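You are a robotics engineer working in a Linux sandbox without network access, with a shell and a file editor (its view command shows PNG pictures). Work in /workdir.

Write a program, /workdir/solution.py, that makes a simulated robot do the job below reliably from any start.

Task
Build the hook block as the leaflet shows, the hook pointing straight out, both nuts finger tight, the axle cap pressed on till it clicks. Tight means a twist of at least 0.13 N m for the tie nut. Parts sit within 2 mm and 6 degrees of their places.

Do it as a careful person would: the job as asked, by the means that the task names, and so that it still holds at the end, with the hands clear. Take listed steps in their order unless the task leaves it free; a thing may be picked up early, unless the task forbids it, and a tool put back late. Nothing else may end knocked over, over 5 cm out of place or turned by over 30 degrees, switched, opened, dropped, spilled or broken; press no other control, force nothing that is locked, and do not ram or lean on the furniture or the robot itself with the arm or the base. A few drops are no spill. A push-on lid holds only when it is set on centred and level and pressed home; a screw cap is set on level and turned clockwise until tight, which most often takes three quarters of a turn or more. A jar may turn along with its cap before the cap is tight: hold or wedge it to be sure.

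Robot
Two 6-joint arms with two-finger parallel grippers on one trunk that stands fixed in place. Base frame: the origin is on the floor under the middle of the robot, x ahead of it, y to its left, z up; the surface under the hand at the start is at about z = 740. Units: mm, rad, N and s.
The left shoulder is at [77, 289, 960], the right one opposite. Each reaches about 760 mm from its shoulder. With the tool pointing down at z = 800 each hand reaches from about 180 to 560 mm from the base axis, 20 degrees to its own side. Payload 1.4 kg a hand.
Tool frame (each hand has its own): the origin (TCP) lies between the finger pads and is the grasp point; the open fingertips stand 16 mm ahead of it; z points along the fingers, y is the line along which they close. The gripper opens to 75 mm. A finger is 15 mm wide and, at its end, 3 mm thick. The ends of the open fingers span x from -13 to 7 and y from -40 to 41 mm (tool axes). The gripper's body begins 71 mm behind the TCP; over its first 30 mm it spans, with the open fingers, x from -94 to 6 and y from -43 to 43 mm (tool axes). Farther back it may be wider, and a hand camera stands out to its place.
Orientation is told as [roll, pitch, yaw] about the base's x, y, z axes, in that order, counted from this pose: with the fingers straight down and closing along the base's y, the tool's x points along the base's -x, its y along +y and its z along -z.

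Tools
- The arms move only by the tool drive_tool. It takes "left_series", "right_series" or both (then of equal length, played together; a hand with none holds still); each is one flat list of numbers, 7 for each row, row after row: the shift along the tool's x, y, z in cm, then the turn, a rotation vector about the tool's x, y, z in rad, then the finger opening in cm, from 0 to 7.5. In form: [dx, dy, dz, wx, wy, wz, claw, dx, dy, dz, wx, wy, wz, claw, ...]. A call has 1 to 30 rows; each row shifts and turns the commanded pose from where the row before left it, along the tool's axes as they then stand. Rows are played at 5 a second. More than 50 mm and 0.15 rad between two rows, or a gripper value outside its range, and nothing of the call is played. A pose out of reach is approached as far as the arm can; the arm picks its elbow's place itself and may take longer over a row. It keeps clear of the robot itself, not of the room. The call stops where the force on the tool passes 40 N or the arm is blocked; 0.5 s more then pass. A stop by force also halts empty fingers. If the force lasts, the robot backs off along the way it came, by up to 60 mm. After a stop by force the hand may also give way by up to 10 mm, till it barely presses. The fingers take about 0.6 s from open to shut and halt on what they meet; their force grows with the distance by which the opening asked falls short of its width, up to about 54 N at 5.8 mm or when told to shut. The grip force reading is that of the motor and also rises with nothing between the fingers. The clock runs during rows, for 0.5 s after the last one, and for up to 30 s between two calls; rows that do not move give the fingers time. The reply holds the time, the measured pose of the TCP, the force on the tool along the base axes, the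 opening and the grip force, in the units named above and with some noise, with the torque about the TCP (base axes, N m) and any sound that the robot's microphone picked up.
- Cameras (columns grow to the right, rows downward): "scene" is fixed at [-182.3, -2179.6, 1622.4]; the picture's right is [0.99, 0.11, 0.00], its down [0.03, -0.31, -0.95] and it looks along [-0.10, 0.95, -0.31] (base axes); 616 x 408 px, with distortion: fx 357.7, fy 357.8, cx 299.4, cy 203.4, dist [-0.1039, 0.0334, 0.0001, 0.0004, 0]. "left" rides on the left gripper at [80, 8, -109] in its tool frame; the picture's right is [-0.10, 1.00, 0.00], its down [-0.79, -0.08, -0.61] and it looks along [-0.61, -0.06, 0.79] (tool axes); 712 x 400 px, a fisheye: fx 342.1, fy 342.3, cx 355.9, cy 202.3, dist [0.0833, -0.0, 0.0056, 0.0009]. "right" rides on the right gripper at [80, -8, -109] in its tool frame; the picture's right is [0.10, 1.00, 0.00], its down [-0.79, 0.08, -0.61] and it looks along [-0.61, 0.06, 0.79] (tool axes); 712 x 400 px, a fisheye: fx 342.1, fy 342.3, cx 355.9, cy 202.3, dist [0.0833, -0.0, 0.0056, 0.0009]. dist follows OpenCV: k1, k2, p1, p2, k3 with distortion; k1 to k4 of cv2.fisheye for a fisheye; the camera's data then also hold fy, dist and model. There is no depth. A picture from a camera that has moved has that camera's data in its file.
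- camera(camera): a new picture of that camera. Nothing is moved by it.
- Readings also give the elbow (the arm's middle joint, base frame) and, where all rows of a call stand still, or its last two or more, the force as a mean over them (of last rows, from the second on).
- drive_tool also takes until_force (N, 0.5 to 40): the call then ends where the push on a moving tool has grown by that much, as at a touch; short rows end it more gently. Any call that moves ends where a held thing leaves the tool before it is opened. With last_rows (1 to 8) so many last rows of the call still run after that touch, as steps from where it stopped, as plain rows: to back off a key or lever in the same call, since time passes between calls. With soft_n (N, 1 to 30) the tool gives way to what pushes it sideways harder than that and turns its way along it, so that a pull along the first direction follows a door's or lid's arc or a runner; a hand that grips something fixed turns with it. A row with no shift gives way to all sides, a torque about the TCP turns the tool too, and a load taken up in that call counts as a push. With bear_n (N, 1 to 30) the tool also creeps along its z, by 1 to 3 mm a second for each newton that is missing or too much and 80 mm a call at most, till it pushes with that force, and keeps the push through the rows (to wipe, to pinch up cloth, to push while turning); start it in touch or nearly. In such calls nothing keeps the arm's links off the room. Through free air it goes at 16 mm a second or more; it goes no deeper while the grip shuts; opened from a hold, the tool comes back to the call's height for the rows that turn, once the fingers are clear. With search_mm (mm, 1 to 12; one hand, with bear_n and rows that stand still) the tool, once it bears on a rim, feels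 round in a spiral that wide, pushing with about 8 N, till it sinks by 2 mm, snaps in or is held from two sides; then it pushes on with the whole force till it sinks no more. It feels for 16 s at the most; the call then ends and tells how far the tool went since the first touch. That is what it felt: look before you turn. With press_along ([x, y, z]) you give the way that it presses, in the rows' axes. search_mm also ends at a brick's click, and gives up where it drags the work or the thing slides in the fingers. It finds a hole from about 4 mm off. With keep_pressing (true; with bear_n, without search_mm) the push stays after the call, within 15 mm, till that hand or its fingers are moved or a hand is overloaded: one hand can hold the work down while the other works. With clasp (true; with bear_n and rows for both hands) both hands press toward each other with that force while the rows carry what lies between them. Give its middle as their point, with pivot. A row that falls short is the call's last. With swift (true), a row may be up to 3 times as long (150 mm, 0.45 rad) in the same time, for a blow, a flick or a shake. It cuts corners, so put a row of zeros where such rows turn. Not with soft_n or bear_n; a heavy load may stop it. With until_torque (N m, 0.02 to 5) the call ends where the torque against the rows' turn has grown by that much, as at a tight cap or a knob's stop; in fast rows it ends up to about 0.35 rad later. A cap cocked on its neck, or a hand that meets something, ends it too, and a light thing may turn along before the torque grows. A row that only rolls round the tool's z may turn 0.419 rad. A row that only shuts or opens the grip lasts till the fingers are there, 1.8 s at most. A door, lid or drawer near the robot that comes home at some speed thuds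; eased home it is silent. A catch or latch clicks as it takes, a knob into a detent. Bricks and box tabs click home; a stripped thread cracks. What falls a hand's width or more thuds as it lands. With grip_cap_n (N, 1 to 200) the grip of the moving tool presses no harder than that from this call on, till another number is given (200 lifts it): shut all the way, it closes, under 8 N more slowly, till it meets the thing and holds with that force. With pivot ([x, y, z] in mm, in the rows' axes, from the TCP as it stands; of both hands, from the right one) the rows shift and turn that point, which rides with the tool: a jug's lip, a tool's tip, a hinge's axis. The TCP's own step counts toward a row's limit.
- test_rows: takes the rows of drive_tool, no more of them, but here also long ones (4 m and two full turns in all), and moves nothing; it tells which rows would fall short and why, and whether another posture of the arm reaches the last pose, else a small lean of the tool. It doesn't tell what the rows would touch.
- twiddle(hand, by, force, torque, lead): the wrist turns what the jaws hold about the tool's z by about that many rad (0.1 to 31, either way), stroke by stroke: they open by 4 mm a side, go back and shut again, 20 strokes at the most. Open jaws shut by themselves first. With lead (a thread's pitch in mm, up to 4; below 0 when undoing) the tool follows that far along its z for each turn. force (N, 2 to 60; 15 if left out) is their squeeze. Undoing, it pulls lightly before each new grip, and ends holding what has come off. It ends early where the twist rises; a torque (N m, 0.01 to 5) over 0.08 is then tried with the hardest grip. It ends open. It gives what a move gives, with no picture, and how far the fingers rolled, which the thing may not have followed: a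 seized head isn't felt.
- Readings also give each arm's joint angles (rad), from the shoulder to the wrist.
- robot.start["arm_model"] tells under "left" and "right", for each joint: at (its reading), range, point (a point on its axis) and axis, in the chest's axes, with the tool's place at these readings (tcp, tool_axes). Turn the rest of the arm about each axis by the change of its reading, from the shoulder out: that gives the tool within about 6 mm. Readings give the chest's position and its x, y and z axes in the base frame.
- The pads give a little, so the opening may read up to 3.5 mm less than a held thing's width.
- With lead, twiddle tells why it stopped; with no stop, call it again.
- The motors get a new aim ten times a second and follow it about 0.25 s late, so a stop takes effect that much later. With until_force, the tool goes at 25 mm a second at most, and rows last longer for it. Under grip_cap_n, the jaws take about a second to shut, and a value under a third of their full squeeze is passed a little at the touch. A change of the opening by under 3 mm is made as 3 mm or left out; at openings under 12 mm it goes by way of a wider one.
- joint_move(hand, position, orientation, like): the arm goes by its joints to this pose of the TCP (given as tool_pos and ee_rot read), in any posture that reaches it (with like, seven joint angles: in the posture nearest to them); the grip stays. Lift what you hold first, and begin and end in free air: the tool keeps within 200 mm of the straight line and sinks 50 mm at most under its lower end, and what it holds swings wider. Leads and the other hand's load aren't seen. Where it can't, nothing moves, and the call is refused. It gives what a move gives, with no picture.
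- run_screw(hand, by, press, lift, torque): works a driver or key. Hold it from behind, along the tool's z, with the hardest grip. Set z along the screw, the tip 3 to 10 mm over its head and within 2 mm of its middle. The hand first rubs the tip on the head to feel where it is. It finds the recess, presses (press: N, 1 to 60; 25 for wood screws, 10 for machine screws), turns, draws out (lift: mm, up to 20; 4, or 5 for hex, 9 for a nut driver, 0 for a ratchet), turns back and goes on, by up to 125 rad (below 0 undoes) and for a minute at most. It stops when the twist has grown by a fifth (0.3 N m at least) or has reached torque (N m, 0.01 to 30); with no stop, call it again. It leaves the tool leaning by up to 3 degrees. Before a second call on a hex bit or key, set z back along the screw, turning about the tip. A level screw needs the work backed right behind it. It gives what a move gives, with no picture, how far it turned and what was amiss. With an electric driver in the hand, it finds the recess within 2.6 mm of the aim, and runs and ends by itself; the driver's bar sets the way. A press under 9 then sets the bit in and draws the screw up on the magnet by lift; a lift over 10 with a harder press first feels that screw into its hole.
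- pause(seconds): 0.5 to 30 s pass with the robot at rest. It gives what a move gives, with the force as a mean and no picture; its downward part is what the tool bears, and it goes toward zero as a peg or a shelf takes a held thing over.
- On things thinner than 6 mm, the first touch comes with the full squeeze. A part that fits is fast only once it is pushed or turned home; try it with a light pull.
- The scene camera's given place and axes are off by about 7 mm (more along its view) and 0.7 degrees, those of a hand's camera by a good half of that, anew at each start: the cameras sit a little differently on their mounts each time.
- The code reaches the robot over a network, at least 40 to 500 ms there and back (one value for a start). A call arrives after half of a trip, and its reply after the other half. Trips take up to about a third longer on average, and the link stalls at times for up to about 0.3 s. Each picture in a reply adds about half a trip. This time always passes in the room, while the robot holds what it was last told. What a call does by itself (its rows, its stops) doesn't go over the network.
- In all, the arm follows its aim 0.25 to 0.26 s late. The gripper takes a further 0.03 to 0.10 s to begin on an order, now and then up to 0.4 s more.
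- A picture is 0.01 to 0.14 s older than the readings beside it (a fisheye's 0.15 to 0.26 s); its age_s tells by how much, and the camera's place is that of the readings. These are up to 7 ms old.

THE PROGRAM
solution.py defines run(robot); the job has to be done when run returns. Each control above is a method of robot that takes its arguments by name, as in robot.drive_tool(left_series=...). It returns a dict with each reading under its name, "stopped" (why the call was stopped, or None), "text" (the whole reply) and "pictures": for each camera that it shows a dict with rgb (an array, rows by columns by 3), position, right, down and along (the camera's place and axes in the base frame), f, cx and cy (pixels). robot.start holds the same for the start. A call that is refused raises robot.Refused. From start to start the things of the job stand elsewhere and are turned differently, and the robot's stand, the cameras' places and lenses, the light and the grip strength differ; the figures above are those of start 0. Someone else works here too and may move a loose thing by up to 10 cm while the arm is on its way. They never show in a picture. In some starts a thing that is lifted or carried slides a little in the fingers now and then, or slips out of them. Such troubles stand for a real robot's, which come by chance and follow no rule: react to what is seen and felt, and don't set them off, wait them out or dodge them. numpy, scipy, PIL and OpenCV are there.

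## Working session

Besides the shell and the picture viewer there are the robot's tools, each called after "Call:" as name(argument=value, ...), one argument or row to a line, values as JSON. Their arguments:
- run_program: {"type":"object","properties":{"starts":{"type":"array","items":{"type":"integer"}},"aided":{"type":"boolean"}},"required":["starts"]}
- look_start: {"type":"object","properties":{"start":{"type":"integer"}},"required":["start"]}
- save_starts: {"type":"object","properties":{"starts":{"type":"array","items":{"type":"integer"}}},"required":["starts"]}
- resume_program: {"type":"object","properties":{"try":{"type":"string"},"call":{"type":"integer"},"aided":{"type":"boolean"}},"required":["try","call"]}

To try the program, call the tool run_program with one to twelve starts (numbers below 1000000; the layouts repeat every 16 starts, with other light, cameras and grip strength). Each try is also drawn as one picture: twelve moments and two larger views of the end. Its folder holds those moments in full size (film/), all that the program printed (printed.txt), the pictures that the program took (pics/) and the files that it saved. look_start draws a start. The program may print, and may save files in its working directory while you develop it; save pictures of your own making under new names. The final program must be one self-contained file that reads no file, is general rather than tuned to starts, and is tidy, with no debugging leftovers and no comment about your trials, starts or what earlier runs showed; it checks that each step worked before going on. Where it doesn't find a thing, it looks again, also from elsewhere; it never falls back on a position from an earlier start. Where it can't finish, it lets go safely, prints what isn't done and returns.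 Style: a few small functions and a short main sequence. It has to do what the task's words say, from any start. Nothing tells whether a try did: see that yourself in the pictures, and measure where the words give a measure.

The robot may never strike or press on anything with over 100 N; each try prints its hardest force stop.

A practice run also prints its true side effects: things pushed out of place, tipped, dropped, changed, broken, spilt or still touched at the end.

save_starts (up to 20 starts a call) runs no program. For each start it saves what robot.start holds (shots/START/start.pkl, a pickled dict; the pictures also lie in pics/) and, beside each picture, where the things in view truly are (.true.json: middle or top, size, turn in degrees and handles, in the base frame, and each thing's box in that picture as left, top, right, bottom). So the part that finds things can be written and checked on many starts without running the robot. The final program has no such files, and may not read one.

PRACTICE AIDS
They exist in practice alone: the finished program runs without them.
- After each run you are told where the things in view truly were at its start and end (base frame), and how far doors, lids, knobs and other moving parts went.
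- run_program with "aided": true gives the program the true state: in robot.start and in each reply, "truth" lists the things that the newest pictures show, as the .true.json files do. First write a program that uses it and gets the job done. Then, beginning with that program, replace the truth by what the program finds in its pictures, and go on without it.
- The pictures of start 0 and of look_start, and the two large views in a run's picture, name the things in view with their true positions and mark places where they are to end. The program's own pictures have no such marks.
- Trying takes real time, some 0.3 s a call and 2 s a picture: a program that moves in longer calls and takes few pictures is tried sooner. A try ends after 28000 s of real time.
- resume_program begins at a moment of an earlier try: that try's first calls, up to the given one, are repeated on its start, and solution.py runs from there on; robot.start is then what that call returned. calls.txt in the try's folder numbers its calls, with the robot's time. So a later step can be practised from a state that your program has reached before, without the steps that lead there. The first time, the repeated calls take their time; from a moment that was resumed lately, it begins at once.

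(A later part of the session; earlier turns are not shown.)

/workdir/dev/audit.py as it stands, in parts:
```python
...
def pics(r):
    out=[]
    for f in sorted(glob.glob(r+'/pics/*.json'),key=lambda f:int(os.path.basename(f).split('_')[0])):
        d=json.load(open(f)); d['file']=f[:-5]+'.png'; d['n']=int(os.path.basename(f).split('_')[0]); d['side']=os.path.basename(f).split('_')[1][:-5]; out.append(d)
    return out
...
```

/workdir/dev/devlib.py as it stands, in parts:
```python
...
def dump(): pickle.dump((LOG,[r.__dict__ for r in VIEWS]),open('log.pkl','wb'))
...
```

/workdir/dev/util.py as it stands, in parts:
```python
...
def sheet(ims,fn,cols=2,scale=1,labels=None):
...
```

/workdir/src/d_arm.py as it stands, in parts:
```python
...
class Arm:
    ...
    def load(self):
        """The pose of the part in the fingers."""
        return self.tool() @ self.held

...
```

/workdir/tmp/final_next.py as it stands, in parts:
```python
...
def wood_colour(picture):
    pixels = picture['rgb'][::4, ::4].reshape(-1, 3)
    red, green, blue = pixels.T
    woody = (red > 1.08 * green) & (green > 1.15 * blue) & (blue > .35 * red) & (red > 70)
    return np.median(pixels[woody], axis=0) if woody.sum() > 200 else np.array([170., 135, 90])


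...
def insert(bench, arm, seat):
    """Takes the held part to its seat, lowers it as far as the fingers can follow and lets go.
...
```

View /workdir/tmp/a.png

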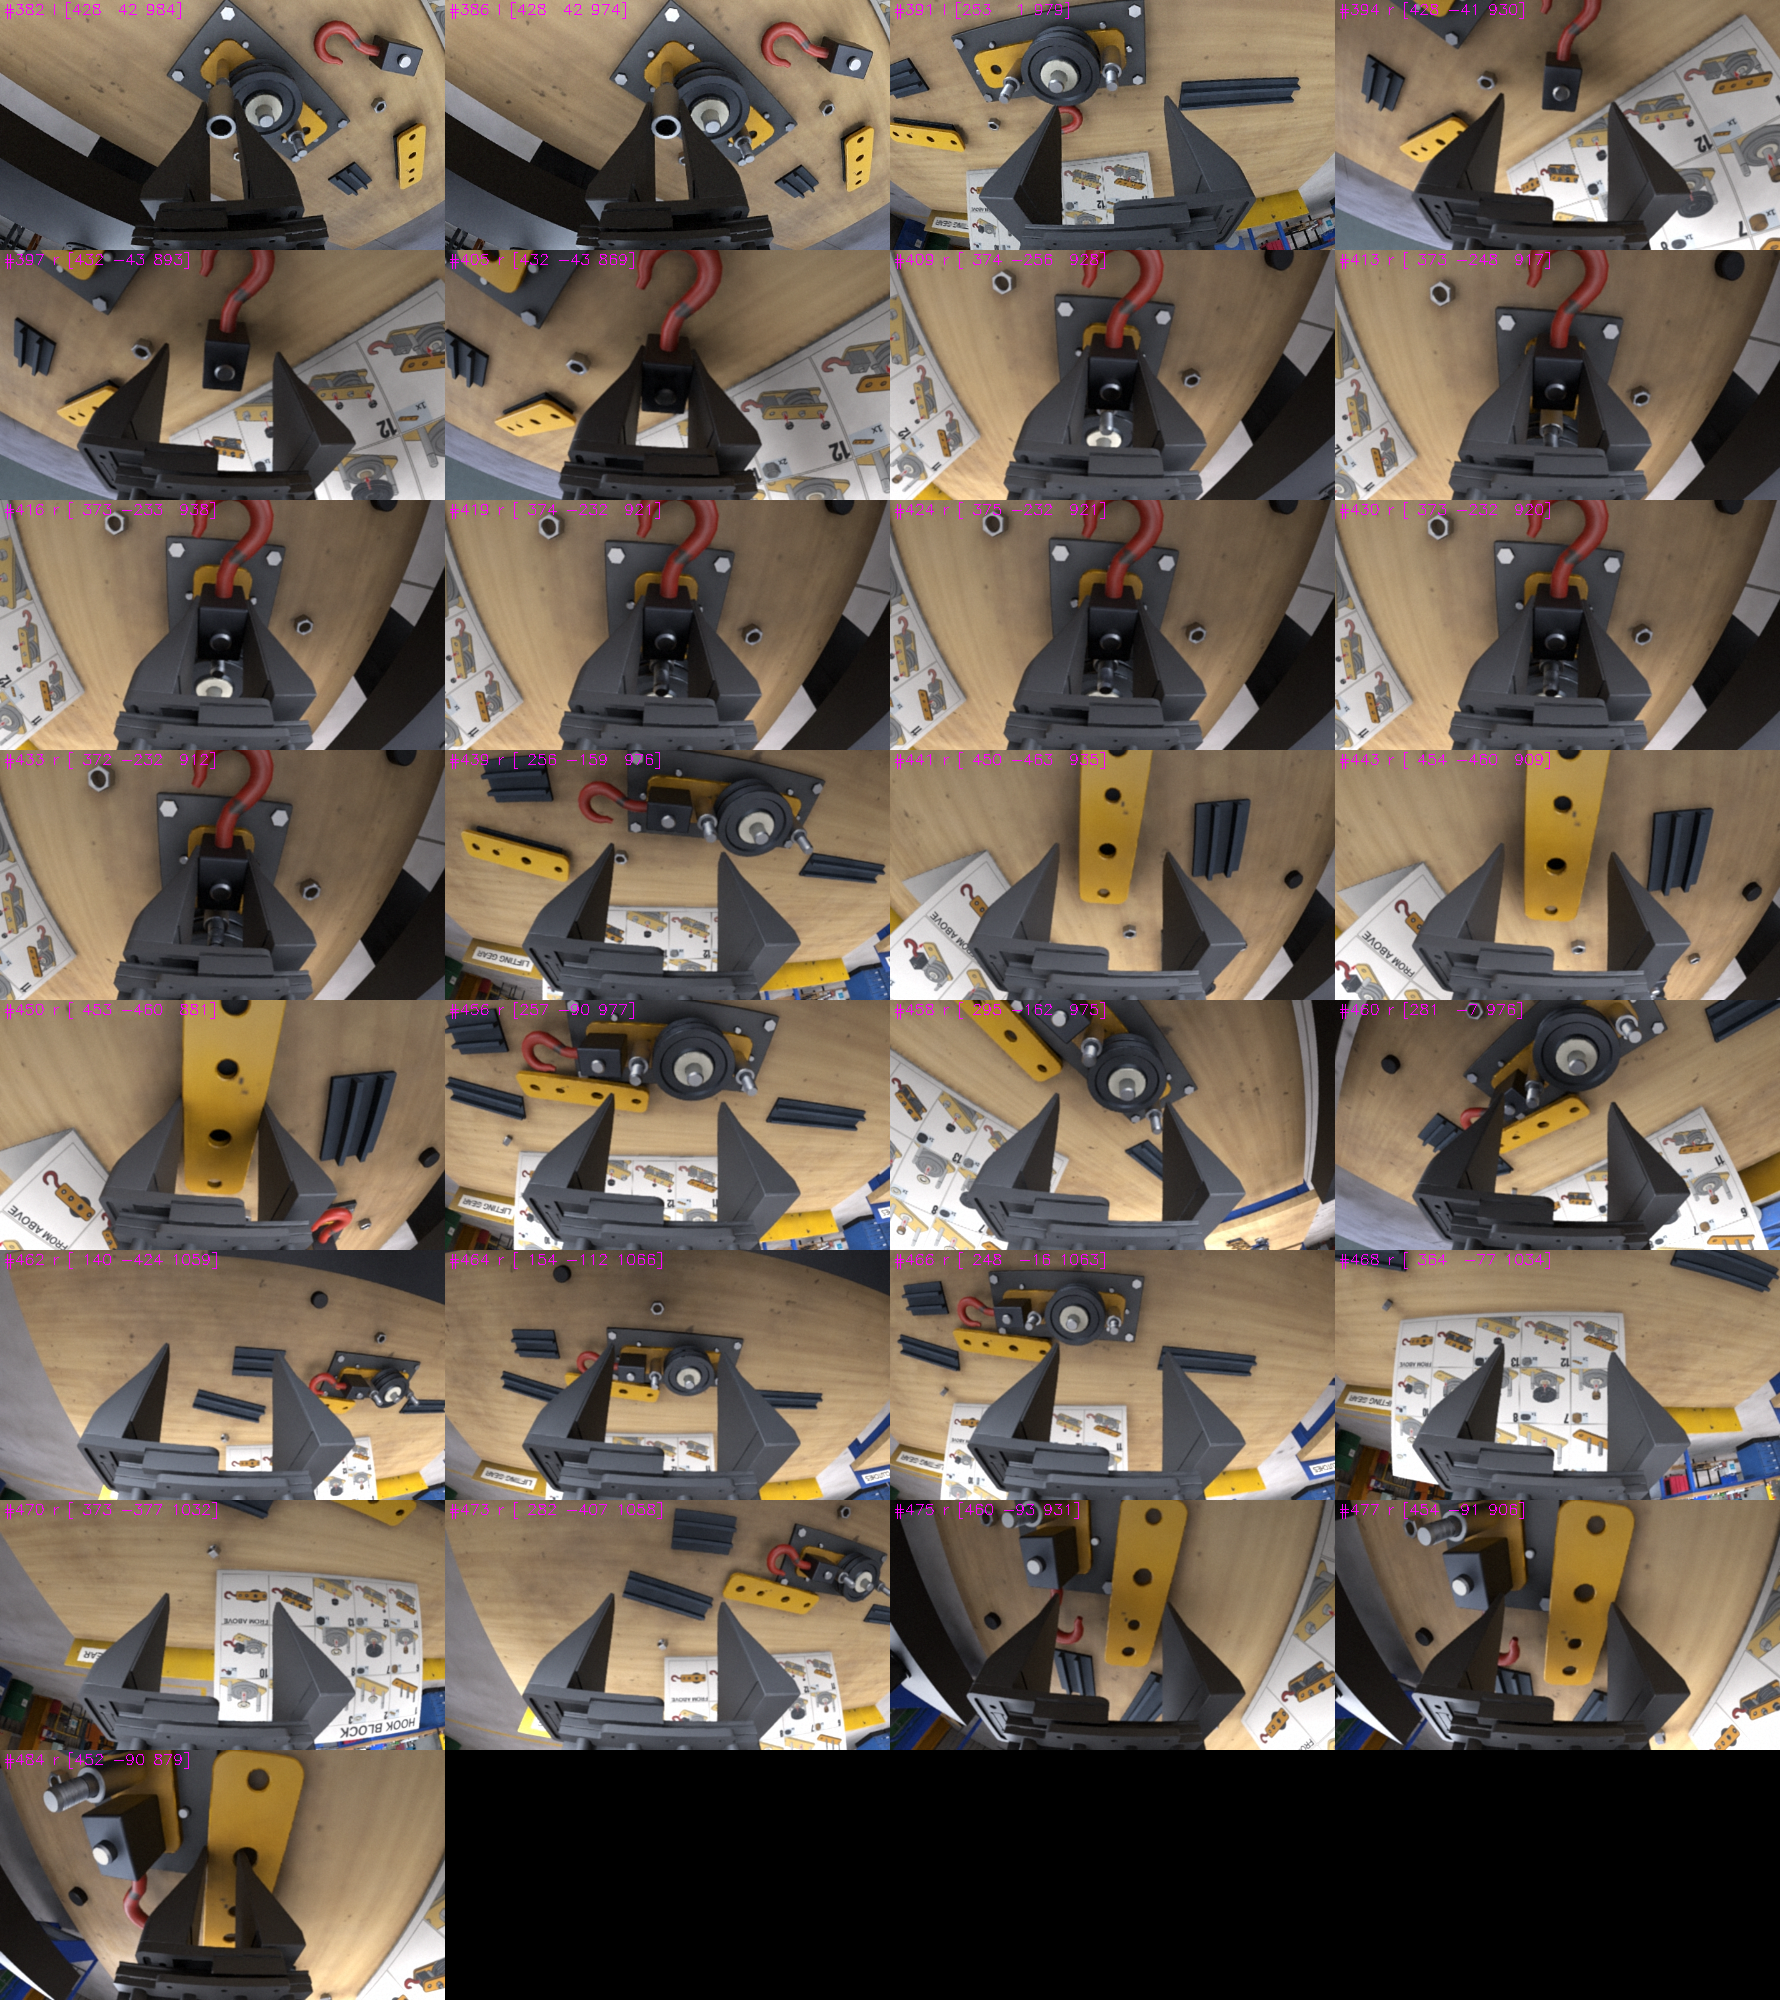

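```bash
cd /workdir && cat > tmp/d20.py <<'E'
import sys; sys.path.insert(0,'/workdir/dev')
from audit import *
r=sys.argv[1]; N=[int(a) for a in sys.argv[2:]]
P=[d for d in pics('runs/'+r) if d['n'] in N and d['side']!='scene']
ims=[cv2.resize(cv2.imread(d['file'])[:,:,::-1],(445,250)) for d in P]
sheet(ims,'tmp/a.png',4,labels=['#%d %s %s'%(d['n'],d['side'][0],np.round(d['position']).astype(int)) for d in P])
E
python3 tmp/d20.py 059_start278 495 497 505 510 519 529 531 545 556 559 563 567 587 589 614 616 640 642 667 669; cat src/h_plan.py
```

```text
# ---------------------------------------------------------------- planning

TABLE = (pose((0, 0, -52)), 2000, 2000, 0, 50)
HOVER = 55.0
RELAY = 6.0
WRIST, CAMERA = (-44, 0, -200, 1), (80, 0, -109, 1)


@functools.cache
def hand_points(openings):
    """Points on the underside of the hand, with the fingers at these openings."""
    slices = finger_slices()
    layers = [a + (b - a) * share for a, b in zip(slices, slices[1:]) for share in (0, .25, .5, .75)]
    finger = np.vstack([np.linspace(layer[k], layer[k + 2], int((layer[2, 0] - layer[0, 0]) / 10) + 2)
                        for layer in layers for k in (0, 1)])
    body = itertools.product(range(-94, 7, 10), range(-45, 46, 10), [-55])
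    back = [(x, y, z) for x, z in ((-94, -100), (-130, -130), (-130, -200)) for y in (-45, 0, 45)]
    camera = [(x, y, z) for x, z in ((60, -92), (73, -94), (86, -98), (94, -112), (102, -126), (102, -145))
              for y in range(-26, 27, 13)]
    return np.vstack([(finger + (0, opening / 2, 0)) * (1, side, 1) for opening in openings for side in (1, -1)]
                     + [*body, *back, *camera])


def crowding(tools, openings, solids):
    """A cost for how near the hand is to the solids at each tool pose; endless where it would hit one."""
    cost = np.zeros(len(tools))
    for solid in solids:
        close = np.flatnonzero(distance_to(solid, tools[:, :3, 3]) < 150)
        for near in np.array_split(close, len(close) // 200 + 1):
            points = hand_points(openings) @ tools[near, :3, :3].swapaxes(1, 2) + tools[near, None, :3, 3] + (0, 0, 3)
            room = distance_to(solid, points).min(1)
            cost[near] += np.where(room < 1.5, np.inf, 2 * np.exp(-room / 4))
    return cost


def blindness(arm, tools, solids):
    """A cost for the tool poses on the way to which the camera would not see past the solids or the robot's base."""
    solids = [*solids, (arm.base @ BEAM[0], *BEAM[1:])]
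    sight = np.linspace(tools @ (0, 0, TIP - 5, 1), raised(tools, 40) @ CAMERA, 20)[3:, ..., :3]
    return 4 * np.any([distance_to(solid, sight).min(0) < 6 for solid in solids], axis=0)


def strain(arm, tools):
    """A cost for how awkward each tool pose, and one above it, is for the arm; endless out of reach."""
    poses = np.array([tools, raised(tools, 35)])
    q, reached = arm.solve(poses)
    spare = np.minimum(q - arm.range[:, 0], arm.range[:, 1] - q)
    cost = (np.exp(-spare / .1).sum(-1) + np.exp((.9 - q[..., 2]) / .2) + np.exp((q[..., 2] - 2.6) / .08)).mean(0)
    for point, nearest in (WRIST, 265), (CAMERA, 178):
        cost += np.exp((nearest - (inv(arm.base) @ tools @ point)[:, 0]) / 15)
    cost += sum(10 * np.exp(-norm(q[0] - bad, axis=1) / .4) for bad in arm.failed)
    reached = reached.all(0)
    for frames in *(inv(arm.base) @ poses[:, reached]), *arm.chain(q[:, reached])[0]:
        cost[reached] += crowding(frames, (OPEN,), [BEAM])
    return np.where(reached, cost + 5 * (1 + tools[:, 2, 2]) + 5 * abs(tools[:, 2, 1]), np.inf)


def rate(arm, kind, poses, solids, held=False):
    """The cost of holding a part at each of these poses with each of its grips, or as it is held now."""
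    grips, widths = (inv(arm.held)[None], [arm.span]) if held else (kind.grips, kind.widths)
    tools = poses.reshape(-1, 1, 4, 4) @ grips
    near = norm(tools[..., :3, 3] - carry(arm.base, arm.points[1]), axis=2) < 800
    cost = np.where(near & (tools[..., 2, 2] < -.4) & (abs(tools[..., 2, 1]) < .6), 0., np.inf)
    if np.isfinite(cost).any():
        cost[cost == 0] = strain(arm, tools[cost == 0])
    for k, width in enumerate(widths):
        possible = np.isfinite(cost[:, k])
        if possible.any():
            cost[possible, k] += crowding(tools[possible, k], (width - 2, width + kind.spare), [TABLE, *solids])
    return cost.reshape(poses.shape[:-2] + (-1,))


@dataclasses.dataclass
class Seat:
    """A part's place in the block, and the height at which it enters its shaft or hole."""
    kind: Kind
    y: float
    z: float
    mouth: float

    def pose(self):
        return pose((0, self.y, self.z))

    def holds(self, part):
        """Whether a part sits as deep and as level as it should; nuts and the cap are only set on."""
        slack = 3 if self.kind in (NUT, CAP) else 1
        return part.T[2, 3] < self.z + 1.7 * slack and norm(part.T[:2, 2]) < .06 * slack

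    def releases(self):
        """The poses at which the part can be let go, and a cost for how far it then slides."""
        heights = np.unique(np.maximum(self.mouth - np.array([7, 15, 28, 42, 70]), self.z))
        poses = np.concatenate([raised(self.pose(), z - self.z) @ self.kind.alike for z in heights])
        return poses, (poses[:, 2, 3] - self.z) / 25


@dataclasses.dataclass
class Move:
    """An arm takes a part, with its tool at part.T @ reach, and carries it by a grip to a goal."""
    cost: float
    arm: Arm
    part: Part
    reach: np.ndarray
    grip: int
    goal: np.ndarray
    seats: bool


def free_places(bench, kind, middle):
    """Poses in which a part can be set down on the table, the nearest to a point first, each with its like poses."""
    grid = np.mgrid[-160:180:40, -340:350:40, 0:1].reshape(3, -1).T
    grid = grid[norm(grid[:, :2] - middle[:2], axis=1).argsort()]
    turns = np.concatenate([kind.turned(way)[::2] for way in kind.stands])
    poses = (np.array([pose(place) for place in grid])[:, None] @ turns).reshape(-1, 4, 4)
    points = np.vstack([carry(T, rectangle(x, y, 0, z, ANY, 12)[:, :3]) for T, x, y, _, top in kind.bodies for z in (0, top)])
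    points = (points @ poses[:, :3, :3].swapaxes(1, 2) + poses[:, None, :3, 3]) * (1, 1, 0)
    room = np.min([distance_to(solid, points + (0, 0, solid[0][2, 3])).min(1) for solid in bench.solids()], axis=0)
    inland = View.sample(bench.inland, (points - GROUND[0, 0])[..., 1::-1] / CELL).min(1)
    return poses[(room > 12) & (inland > 20)][:min(18 * len(turns), 3000 // len(kind.alike)), None] @ kind.alike


def relays(bench, kind, puts):
    """Free places, and for each arm the cost of setting a part down there with each grip and going on from there."""
    places = free_places(bench, kind, carry(bench.arms[0].base, (380, 0, 0)))
    rates = {arm: rate(arm, kind, places, bench.solids()) for arm in bench.arms}
    carrying = {arm: puts[arm].min(0) for arm in bench.arms}
    for _ in range(3):
        onward = RELAY + np.min([(rates[arm].min(1) + carrying[arm]).min(1) for arm in bench.arms], axis=0)
        costs = {arm: (rates[arm] + onward[:, None, None]).reshape(-1, len(kind.grips)) for arm in bench.arms}
        carrying = {arm: np.minimum(carrying[arm], costs[arm].min(0)) for arm in bench.arms}
    return places.reshape(-1, 4, 4), costs


def plan(bench, seat):
    """The best next move towards filling a seat: straight there, or to a free place for a better grip."""
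    kind, (goals, slides) = seat.kind, seat.releases()
    unsure = np.where(kind.exact, 70 * (1 + kind.grips[:, 2, 2]) ** 2, np.inf)
    puts = {arm: rate(arm, kind, goals, bench.solids(kind)) + slides[:, None] + unsure for arm in bench.arms}
    parts = [part for part in bench.loose if part.kind is kind and part.score > SURE * bool(bench.known(kind))]
    askew = (norm(kind.holds[:, :2, 2], axis=1, keepdims=True) / .15) ** 3
    takes = {(arm, part): rate(arm, kind, part.T @ kind.holds, bench.solids(part)) + bench.awkward(arm, part) + askew
             + blindness(arm, part.T @ kind.holds[:, None] @ kind.grips, bench.block()) + 6 * ~kind.exact
             for arm in bench.arms for part in parts}

    def moves(goals, costs, seats):
        for (arm, part), take in takes.items():
            take = np.where((askew > .01) & seats, np.inf, take)
            total = take.min(0) + costs[arm]
            goal, grip = np.unravel_index(total.argmin(), total.shape)
            reach = kind.holds[take[:, grip].argmin()] @ kind.grips[grip]
            yield Move(total.min(), arm, part, reach, grip, goals[goal], seats)

    best = min(moves(goals, puts, True), key=lambda move: move.cost)
    if best.cost > RELAY + 2 + min(take.min() for take in takes.values()):
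        best = min(best, *moves(*relays(bench, kind, puts), False), key=lambda move: move.cost)
    return best


def handiest(bench, costs_for, name):
    """Makes way for the arm with the least of some costs. Returns it and the index of that cost."""
    costs = {arm: costs_for(arm) + .3 * (arm is not bench.busy) for arm in bench.arms}
    arm = min(costs, key=lambda arm: costs[arm].min())
    if not np.isfinite(costs[arm].min()):
        raise Trouble(f'{name} is out of reach')
    return bench.use(arm), costs[arm].argmin()


def best_goal(bench, arm, goals, costs=0):
    """The goal that is the easiest to reach, as the part now lies in the fingers."""
    costs = costs + rate(arm, arm.kind, goals, bench.solids(), held=True)[:, 0]
    if not np.isfinite(costs.min()):
        raise Trouble(f'the {arm.kind.name} lies badly in the fingers')
    return goals[costs.argmin()]
```

View /workdir/tmp/a.png

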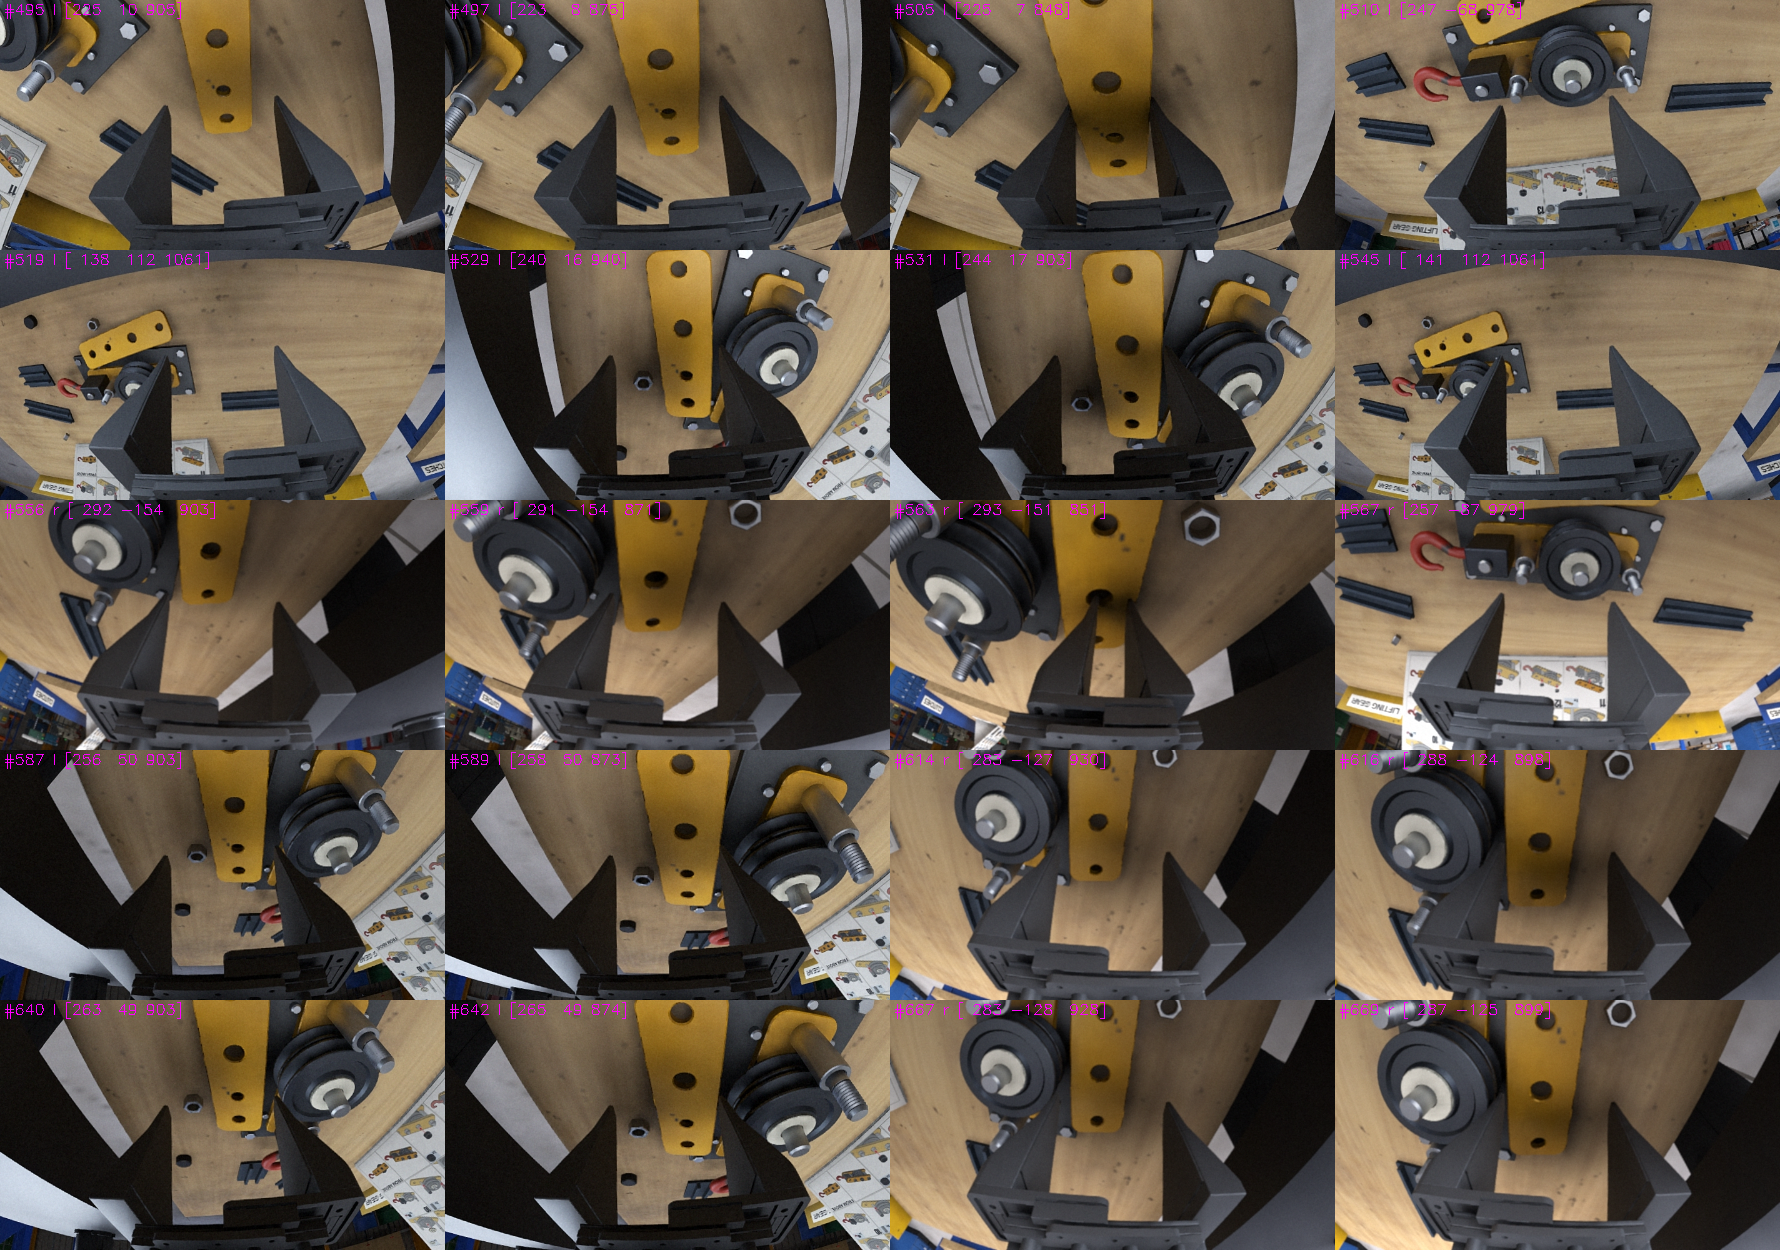

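```bash
cd /workdir
cp solution.py tmp/final_059.py; rm -rf tmp/src_059; cp -r src tmp/src_059; ls shots | head -30; df -h . | tail -1
```

```text
0
1
10
11
12
13
14
15
2
3
4
5
6
7
8
9
/dev/vda        252G  5.4G   76G   7% /
```

Call:
save_starts(
  starts=[1000,1001,1002,1003,1004,1005,1006,1007,1008,1009,1010,1011,1012,1013,1014,1015,1016,1017,1018,1019],
)

```text
shots/1000: start.pkl, pics/000_scene.true.json, pics/000_right.true.json, pics/000_left.true.json
shots/1001: start.pkl, pics/000_scene.true.json, pics/000_right.true.json, pics/000_left.true.json
shots/1002: start.pkl, pics/000_scene.true.json, pics/000_right.true.json, pics/000_left.true.json
shots/1003: start.pkl, pics/000_scene.true.json, pics/000_right.true.json, pics/000_left.true.json
shots/1004: start.pkl, pics/000_scene.true.json, pics/000_right.true.json, pics/000_left.true.json
shots/1005: start.pkl, pics/000_scene.true.json, pics/000_right.true.json, pics/000_left.true.json
shots/1006: start.pkl, pics/000_scene.true.json, pics/000_right.true.json, pics/000_left.true.json
shots/1007: start.pkl, pics/000_scene.true.json, pics/000_right.true.json, pics/000_left.true.json
shots/1008: start.pkl, pics/000_scene.true.json, pics/000_right.true.json, pics/000_left.true.json
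shots/1009: start.pkl, pics/000_scene.true.json, pics/000_right.true.json, pics/000_left.true.json
shots/1010: start.pkl, pics/000_scene.true.json, pics/000_right.true.json, pics/000_left.true.json
shots/1011: start.pkl, pics/000_scene.true.json, pics/000_right.true.json, pics/000_left.true.json
shots/1012: start.pkl, pics/000_scene.true.json, pics/000_right.true.json, pics/000_left.true.json
shots/1013: start.pkl, pics/000_scene.true.json, pics/000_right.true.json, pics/000_left.true.json
shots/1014: start.pkl, pics/000_scene.true.json, pics/000_right.true.json, pics/000_left.true.json
shots/1015: start.pkl, pics/000_scene.true.json, pics/000_right.true.json, pics/000_left.true.json
shots/1016: start.pkl, pics/000_scene.true.json, pics/000_right.true.json, pics/000_left.true.json
shots/1017: start.pkl, pics/000_scene.true.json, pics/000_right.true.json, pics/000_left.true.json
shots/1018: start.pkl, pics/000_scene.true.json, pics/000_right.true.json, pics/000_left.true.json
shots/1019: start.pkl, pics/000_scene.true.json, pics/000_right.true.json, pics/000_left.true.json
```

```bash
ls /workdir/shots/1000 /workdir/shots/1000/pics; du -sh /workdir/shots/1000
```

```text
/workdir/shots/1000:
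pics
start.pkl

/workdir/shots/1000/pics:
000_left.json
000_left.png
000_left.true.json
000_right.json
000_right.png
000_right.true.json
000_scene.json
000_scene.png
000_scene.true.json
3.5M	/workdir/shots/1000
```

Call:
save_starts(
  starts=[1020,1021,1022,1023,1024,1025,1026,1027,1028,1029,1030,1031,1032,1033,1034,1035,1036,1037,1038,1039],
)

```text
shots/1020: start.pkl, pics/000_scene.true.json, pics/000_right.true.json, pics/000_left.true.json
shots/1021: start.pkl, pics/000_scene.true.json, pics/000_right.true.json, pics/000_left.true.json
shots/1022: start.pkl, pics/000_scene.true.json, pics/000_right.true.json, pics/000_left.true.json
shots/1023: start.pkl, pics/000_scene.true.json, pics/000_right.true.json, pics/000_left.true.json
shots/1024: start.pkl, pics/000_scene.true.json, pics/000_right.true.json, pics/000_left.true.json
shots/1025: start.pkl, pics/000_scene.true.json, pics/000_right.true.json, pics/000_left.true.json
shots/1026: start.pkl, pics/000_scene.true.json, pics/000_right.true.json, pics/000_left.true.json
shots/1027: start.pkl, pics/000_scene.true.json, pics/000_right.true.json, pics/000_left.true.json
shots/1028: start.pkl, pics/000_scene.true.json, pics/000_right.true.json, pics/000_left.true.json
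shots/1029: start.pkl, pics/000_scene.true.json, pics/000_right.true.json, pics/000_left.true.json
shots/1030: start.pkl, pics/000_scene.true.json, pics/000_right.true.json, pics/000_left.true.json
shots/1031: start.pkl, pics/000_scene.true.json, pics/000_right.true.json, pics/000_left.true.json
shots/1032: start.pkl, pics/000_scene.true.json, pics/000_right.true.json, pics/000_left.true.json
shots/1033: start.pkl, pics/000_scene.true.json, pics/000_right.true.json, pics/000_left.true.json
shots/1034: start.pkl, pics/000_scene.true.json, pics/000_right.true.json, pics/000_left.true.json
shots/1035: start.pkl, pics/000_scene.true.json, pics/000_right.true.json, pics/000_left.true.json
shots/1036: start.pkl, pics/000_scene.true.json, pics/000_right.true.json, pics/000_left.true.json
shots/1037: start.pkl, pics/000_scene.true.json, pics/000_right.true.json, pics/000_left.true.json
shots/1038: start.pkl, pics/000_scene.true.json, pics/000_right.true.json, pics/000_left.true.json
shots/1039: start.pkl, pics/000_scene.true.json, pics/000_right.true.json, pics/000_left.true.json
```

Call:
save_starts(
  starts=[1040,1041,1042,1043,1044,1045,1046,1047,1048,1049,1050,1051,1052,1053,1054,1055,1056,1057,1058,1059],
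)

```text
shots/1040: start.pkl, pics/000_scene.true.json, pics/000_right.true.json, pics/000_left.true.json
shots/1041: start.pkl, pics/000_scene.true.json, pics/000_right.true.json, pics/000_left.true.json
shots/1042: start.pkl, pics/000_scene.true.json, pics/000_right.true.json, pics/000_left.true.json
shots/1043: start.pkl, pics/000_scene.true.json, pics/000_right.true.json, pics/000_left.true.json
shots/1044: start.pkl, pics/000_scene.true.json, pics/000_right.true.json, pics/000_left.true.json
shots/1045: start.pkl, pics/000_scene.true.json, pics/000_right.true.json, pics/000_left.true.json
shots/1046: start.pkl, pics/000_scene.true.json, pics/000_right.true.json, pics/000_left.true.json
shots/1047: start.pkl, pics/000_scene.true.json, pics/000_right.true.json, pics/000_left.true.json
shots/1048: start.pkl, pics/000_scene.true.json, pics/000_right.true.json, pics/000_left.true.json
shots/1049: start.pkl, pics/000_scene.true.json, pics/000_right.true.json, pics/000_left.true.json
shots/1050: start.pkl, pics/000_scene.true.json, pics/000_right.true.json, pics/000_left.true.json
shots/1051: start.pkl, pics/000_scene.true.json, pics/000_right.true.json, pics/000_left.true.json
shots/1052: start.pkl, pics/000_scene.true.json, pics/000_right.true.json, pics/000_left.true.json
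shots/1053: start.pkl, pics/000_scene.true.json, pics/000_right.true.json, pics/000_left.true.json
shots/1054: start.pkl, pics/000_scene.true.json, pics/000_right.true.json, pics/000_left.true.json
shots/1055: start.pkl, pics/000_scene.true.json, pics/000_right.true.json, pics/000_left.true.json
shots/1056: start.pkl, pics/000_scene.true.json, pics/000_right.true.json, pics/000_left.true.json
shots/1057: start.pkl, pics/000_scene.true.json, pics/000_right.true.json, pics/000_left.true.json
shots/1058: start.pkl, pics/000_scene.true.json, pics/000_right.true.json, pics/000_left.true.json
shots/1059: start.pkl, pics/000_scene.true.json, pics/000_right.true.json, pics/000_left.true.json
```

Call:
save_starts(
  starts=[1060,1061,1062,1063,1064,1065,1066,1067,1068,1069,1070,1071,1072,1073,1074,1075,1076,1077,1078,1079],
)

```text
shots/1060: start.pkl, pics/000_scene.true.json, pics/000_right.true.json, pics/000_left.true.json
shots/1061: start.pkl, pics/000_scene.true.json, pics/000_right.true.json, pics/000_left.true.json
shots/1062: start.pkl, pics/000_scene.true.json, pics/000_right.true.json, pics/000_left.true.json
shots/1063: start.pkl, pics/000_scene.true.json, pics/000_right.true.json, pics/000_left.true.json
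shots/1064: start.pkl, pics/000_scene.true.json, pics/000_right.true.json, pics/000_left.true.json
shots/1065: start.pkl, pics/000_scene.true.json, pics/000_right.true.json, pics/000_left.true.json
shots/1066: start.pkl, pics/000_scene.true.json, pics/000_right.true.json, pics/000_left.true.json
shots/1067: start.pkl, pics/000_scene.true.json, pics/000_right.true.json, pics/000_left.true.json
shots/1068: start.pkl, pics/000_scene.true.json, pics/000_right.true.json, pics/000_left.true.json
shots/1069: start.pkl, pics/000_scene.true.json, pics/000_right.true.json, pics/000_left.true.json
shots/1070: start.pkl, pics/000_scene.true.json, pics/000_right.true.json, pics/000_left.true.json
shots/1071: start.pkl, pics/000_scene.true.json, pics/000_right.true.json, pics/000_left.true.json
shots/1072: start.pkl, pics/000_scene.true.json, pics/000_right.true.json, pics/000_left.true.json
shots/1073: start.pkl, pics/000_scene.true.json, pics/000_right.true.json, pics/000_left.true.json
shots/1074: start.pkl, pics/000_scene.true.json, pics/000_right.true.json, pics/000_left.true.json
shots/1075: start.pkl, pics/000_scene.true.json, pics/000_right.true.json, pics/000_left.true.json
shots/1076: start.pkl, pics/000_scene.true.json, pics/000_right.true.json, pics/000_left.true.json
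shots/1077: start.pkl, pics/000_scene.true.json, pics/000_right.true.json, pics/000_left.true.json
shots/1078: start.pkl, pics/000_scene.true.json, pics/000_right.true.json, pics/000_left.true.json
shots/1079: start.pkl, pics/000_scene.true.json, pics/000_right.true.json, pics/000_left.true.json
```

Call:
save_starts(
  starts=[1080,1081,1082,1083,1084,1085,1086,1087,1088,1089,1090,1091,1092,1093,1094,1095,1096,1097,1098,1099],
)

```text
shots/1080: start.pkl, pics/000_scene.true.json, pics/000_right.true.json, pics/000_left.true.json
shots/1081: start.pkl, pics/000_scene.true.json, pics/000_right.true.json, pics/000_left.true.json
shots/1082: start.pkl, pics/000_scene.true.json, pics/000_right.true.json, pics/000_left.true.json
shots/1083: start.pkl, pics/000_scene.true.json, pics/000_right.true.json, pics/000_left.true.json
shots/1084: start.pkl, pics/000_scene.true.json, pics/000_right.true.json, pics/000_left.true.json
shots/1085: start.pkl, pics/000_scene.true.json, pics/000_right.true.json, pics/000_left.true.json
shots/1086: start.pkl, pics/000_scene.true.json, pics/000_right.true.json, pics/000_left.true.json
shots/1087: start.pkl, pics/000_scene.true.json, pics/000_right.true.json, pics/000_left.true.json
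shots/1088: start.pkl, pics/000_scene.true.json, pics/000_right.true.json, pics/000_left.true.json
shots/1089: start.pkl, pics/000_scene.true.json, pics/000_right.true.json, pics/000_left.true.json
shots/1090: start.pkl, pics/000_scene.true.json, pics/000_right.true.json, pics/000_left.true.json
shots/1091: start.pkl, pics/000_scene.true.json, pics/000_right.true.json, pics/000_left.true.json
shots/1092: start.pkl, pics/000_scene.true.json, pics/000_right.true.json, pics/000_left.true.json
shots/1093: start.pkl, pics/000_scene.true.json, pics/000_right.true.json, pics/000_left.true.json
shots/1094: start.pkl, pics/000_scene.true.json, pics/000_right.true.json, pics/000_left.true.json
shots/1095: start.pkl, pics/000_scene.true.json, pics/000_right.true.json, pics/000_left.true.json
shots/1096: start.pkl, pics/000_scene.true.json, pics/000_right.true.json, pics/000_left.true.json
shots/1097: start.pkl, pics/000_scene.true.json, pics/000_right.true.json, pics/000_left.true.json
shots/1098: start.pkl, pics/000_scene.true.json, pics/000_right.true.json, pics/000_left.true.json
shots/1099: start.pkl, pics/000_scene.true.json, pics/000_right.true.json, pics/000_left.true.json
```

```bash
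cd /workdir && cat > tmp/w2.py <<'E'
exec(open('/workdir/dev/hdr.py').read())
def wood2(picture):
    pixels = picture['rgb'][::4, ::4].reshape(-1, 3)
    red, green, blue = np.float32(pixels.T)
    woody = (red + green > 2.4 * blue) & (blue > .35 * red) & (red > 70)
    return np.median(pixels[woody], axis=0), woody.mean()
R=[]
for f in sorted(glob.glob('shots/*/pics/000_[lr]*.png')+glob.glob('runs/05[89]*/pics/000_[lr]*.png')):
    rgb=cv2.imread(f)[:,:,::-1]
    if f.startswith('shots'): rgb=pickle.load(open(f.split('/pics')[0]+'/start.pkl','rb'))['pictures'][f.split('_')[-1][:-4]]['rgb']
    w,share=wood2(dict(rgb=rgb)); o=wood_colour(dict(rgb=rgb))
    g=np.float32(rgb).mean(2); noise=np.median(abs(g-cv2.blur(g,(3,3))))
    lap=abs(cv2.Laplacian(cv2.GaussianBlur(g,(0,0),.7),-1)); gr=np.hypot(*np.gradient(cv2.GaussianBlur(g,(0,0),2)))
    R.append((f,w,o,share,noise,np.percentile(lap,99.5)/np.percentile(gr,99.5)))
pickle.dump(R,open('tmp/casts.pkl','wb'))
F={'rg':lambda r:r[1][0]/r[1][1],'gb':lambda r:r[1][1]/r[1][2],'rb':lambda r:r[1][0]/r[1][2],'sum':lambda r:(r[1][0]+r[1][1])/r[1][2],'red':lambda r:r[1][0],'noise':lambda r:r[4],'sharp':lambda r:r[5],'share':lambda r:r[3],'olderr':lambda r:abs(np.log(r[1][0]/r[1][2]*r[2][2]/r[2][0]))}
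nm=lambda r:r[0].split('/')[1].split('start')[-1]+r[0].split('_')[-1][0]
for k,fn in F.items():
    S=sorted(R,key=fn); v=[fn(r) for r in R]
    print(k,'mean %.2f sd %.3f'%(np.mean(v),np.std(v)),'low',[(nm(r),round(float(fn(r)),2)) for r in S[:5]],'high',[(nm(r),round(float(fn(r)),2)) for r in S[-5:]])
E
python3 tmp/w2.py
```

```text
rg mean 1.20 sd 0.046 low [('1050r', 1.01), ('1047l', 1.02), ('279r', 1.03), ('1014r', 1.06), ('2r', 1.08)] high [('1053l', 1.31), ('1089r', 1.31), ('1097l', 1.31), ('1097r', 1.32), ('1033r', 1.32)]
gb mean 1.39 sd 0.056 low [('1038r', 1.25), ('1014r', 1.26), ('1038l', 1.26), ('278l', 1.26), ('272r', 1.27)] high [('7l', 1.52), ('7r', 1.52), ('1023r', 1.53), ('1049l', 1.53), ('1044l', 1.55)]
rb mean 1.68 sd 0.120 low [('1050r', 1.3), ('1014r', 1.33), ('279r', 1.36), ('1047l', 1.37), ('1038r', 1.37)] high [('1023r', 1.93), ('7l', 1.96), ('1049l', 1.96), ('7r', 1.98), ('1044l', 2.0)]
sum mean 3.07 sd 0.173 low [('1014r', 2.59), ('1050r', 2.59), ('1038r', 2.63), ('1038l', 2.67), ('2r', 2.68)] high [('1023r', 3.46), ('7l', 3.48), ('1049l', 3.49), ('7r', 3.5), ('1044l', 3.55)]
red mean 181.77 sd 19.825 low [('1050r', 134.0), ('0r', 135.0), ('261l', 136.0), ('273l', 143.0), ('1065r', 143.0)] high [('1000r', 230.0), ('1059l', 232.0), ('264r', 234.0), ('9l', 236.0), ('1047l', 255.0)]
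noise mean 0.89 sd 0.275 low [('3r', 0.44), ('1091l', 0.48), ('215r', 0.48), ('1093r', 0.48), ('1025r', 0.52)] high [('1077l', 1.48), ('1043l', 1.48), ('1058r', 1.52), ('278l', 1.56), ('10r', 1.59)]
sharp mean 1.60 sd 0.296 low [('1017l', 1.01), ('1094l', 1.03), ('1038l', 1.03), ('262r', 1.04), ('1099r', 1.04)] high [('278l', 2.17), ('1070l', 2.2), ('1069r', 2.21), ('1058r', 2.21), ('274l', 2.21)]
share mean 0.56 sd 0.046 low [('1050r', 0.26), ('1047l', 0.33), ('1011r', 0.38), ('1075r', 0.45), ('1085r', 0.45)] high [('1023r', 0.64), ('7r', 0.65), ('1044l', 0.7), ('1049l', 0.71), ('1022r', 0.73)]
olderr mean 0.01 sd 0.042 low [('205l', 0.0), ('205r', 0.0), ('209l', 0.0), ('209r', 0.0), ('215l', 0.0)] high [('3r', 0.08), ('1047l', 0.17), ('1014r', 0.24), ('1050r', 0.37), ('279r', 0.51)]
```

```bash
cd /workdir
cat > tmp/w3.py <<'E'
exec(open('/workdir/dev/hdr.py').read())
ims=[];L=[]
for n in '1050r 1047l 1014r 1044l 1022r 1038r 1011r 1017l'.split():
    rgb=pickle.load(open(f'shots/{n[:-1]}/start.pkl','rb'))['pictures']['left' if n[-1]=='l' else 'right']['rgb']
    r,g,b=np.float32(cv2.GaussianBlur(rgb,(0,0),1)).transpose(2,0,1); m=(r+g>2.4*b)&(b>.35*r)&(r>70)
    ims+=[cv2.resize(rgb,(445,250)),cv2.resize(rgb*m[...,None],(445,250))]; L+=[n,'']
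sheet(ims,'tmp/a.png',4,labels=L)
E
python3 tmp/w3.py
```

```text
(no output)
```

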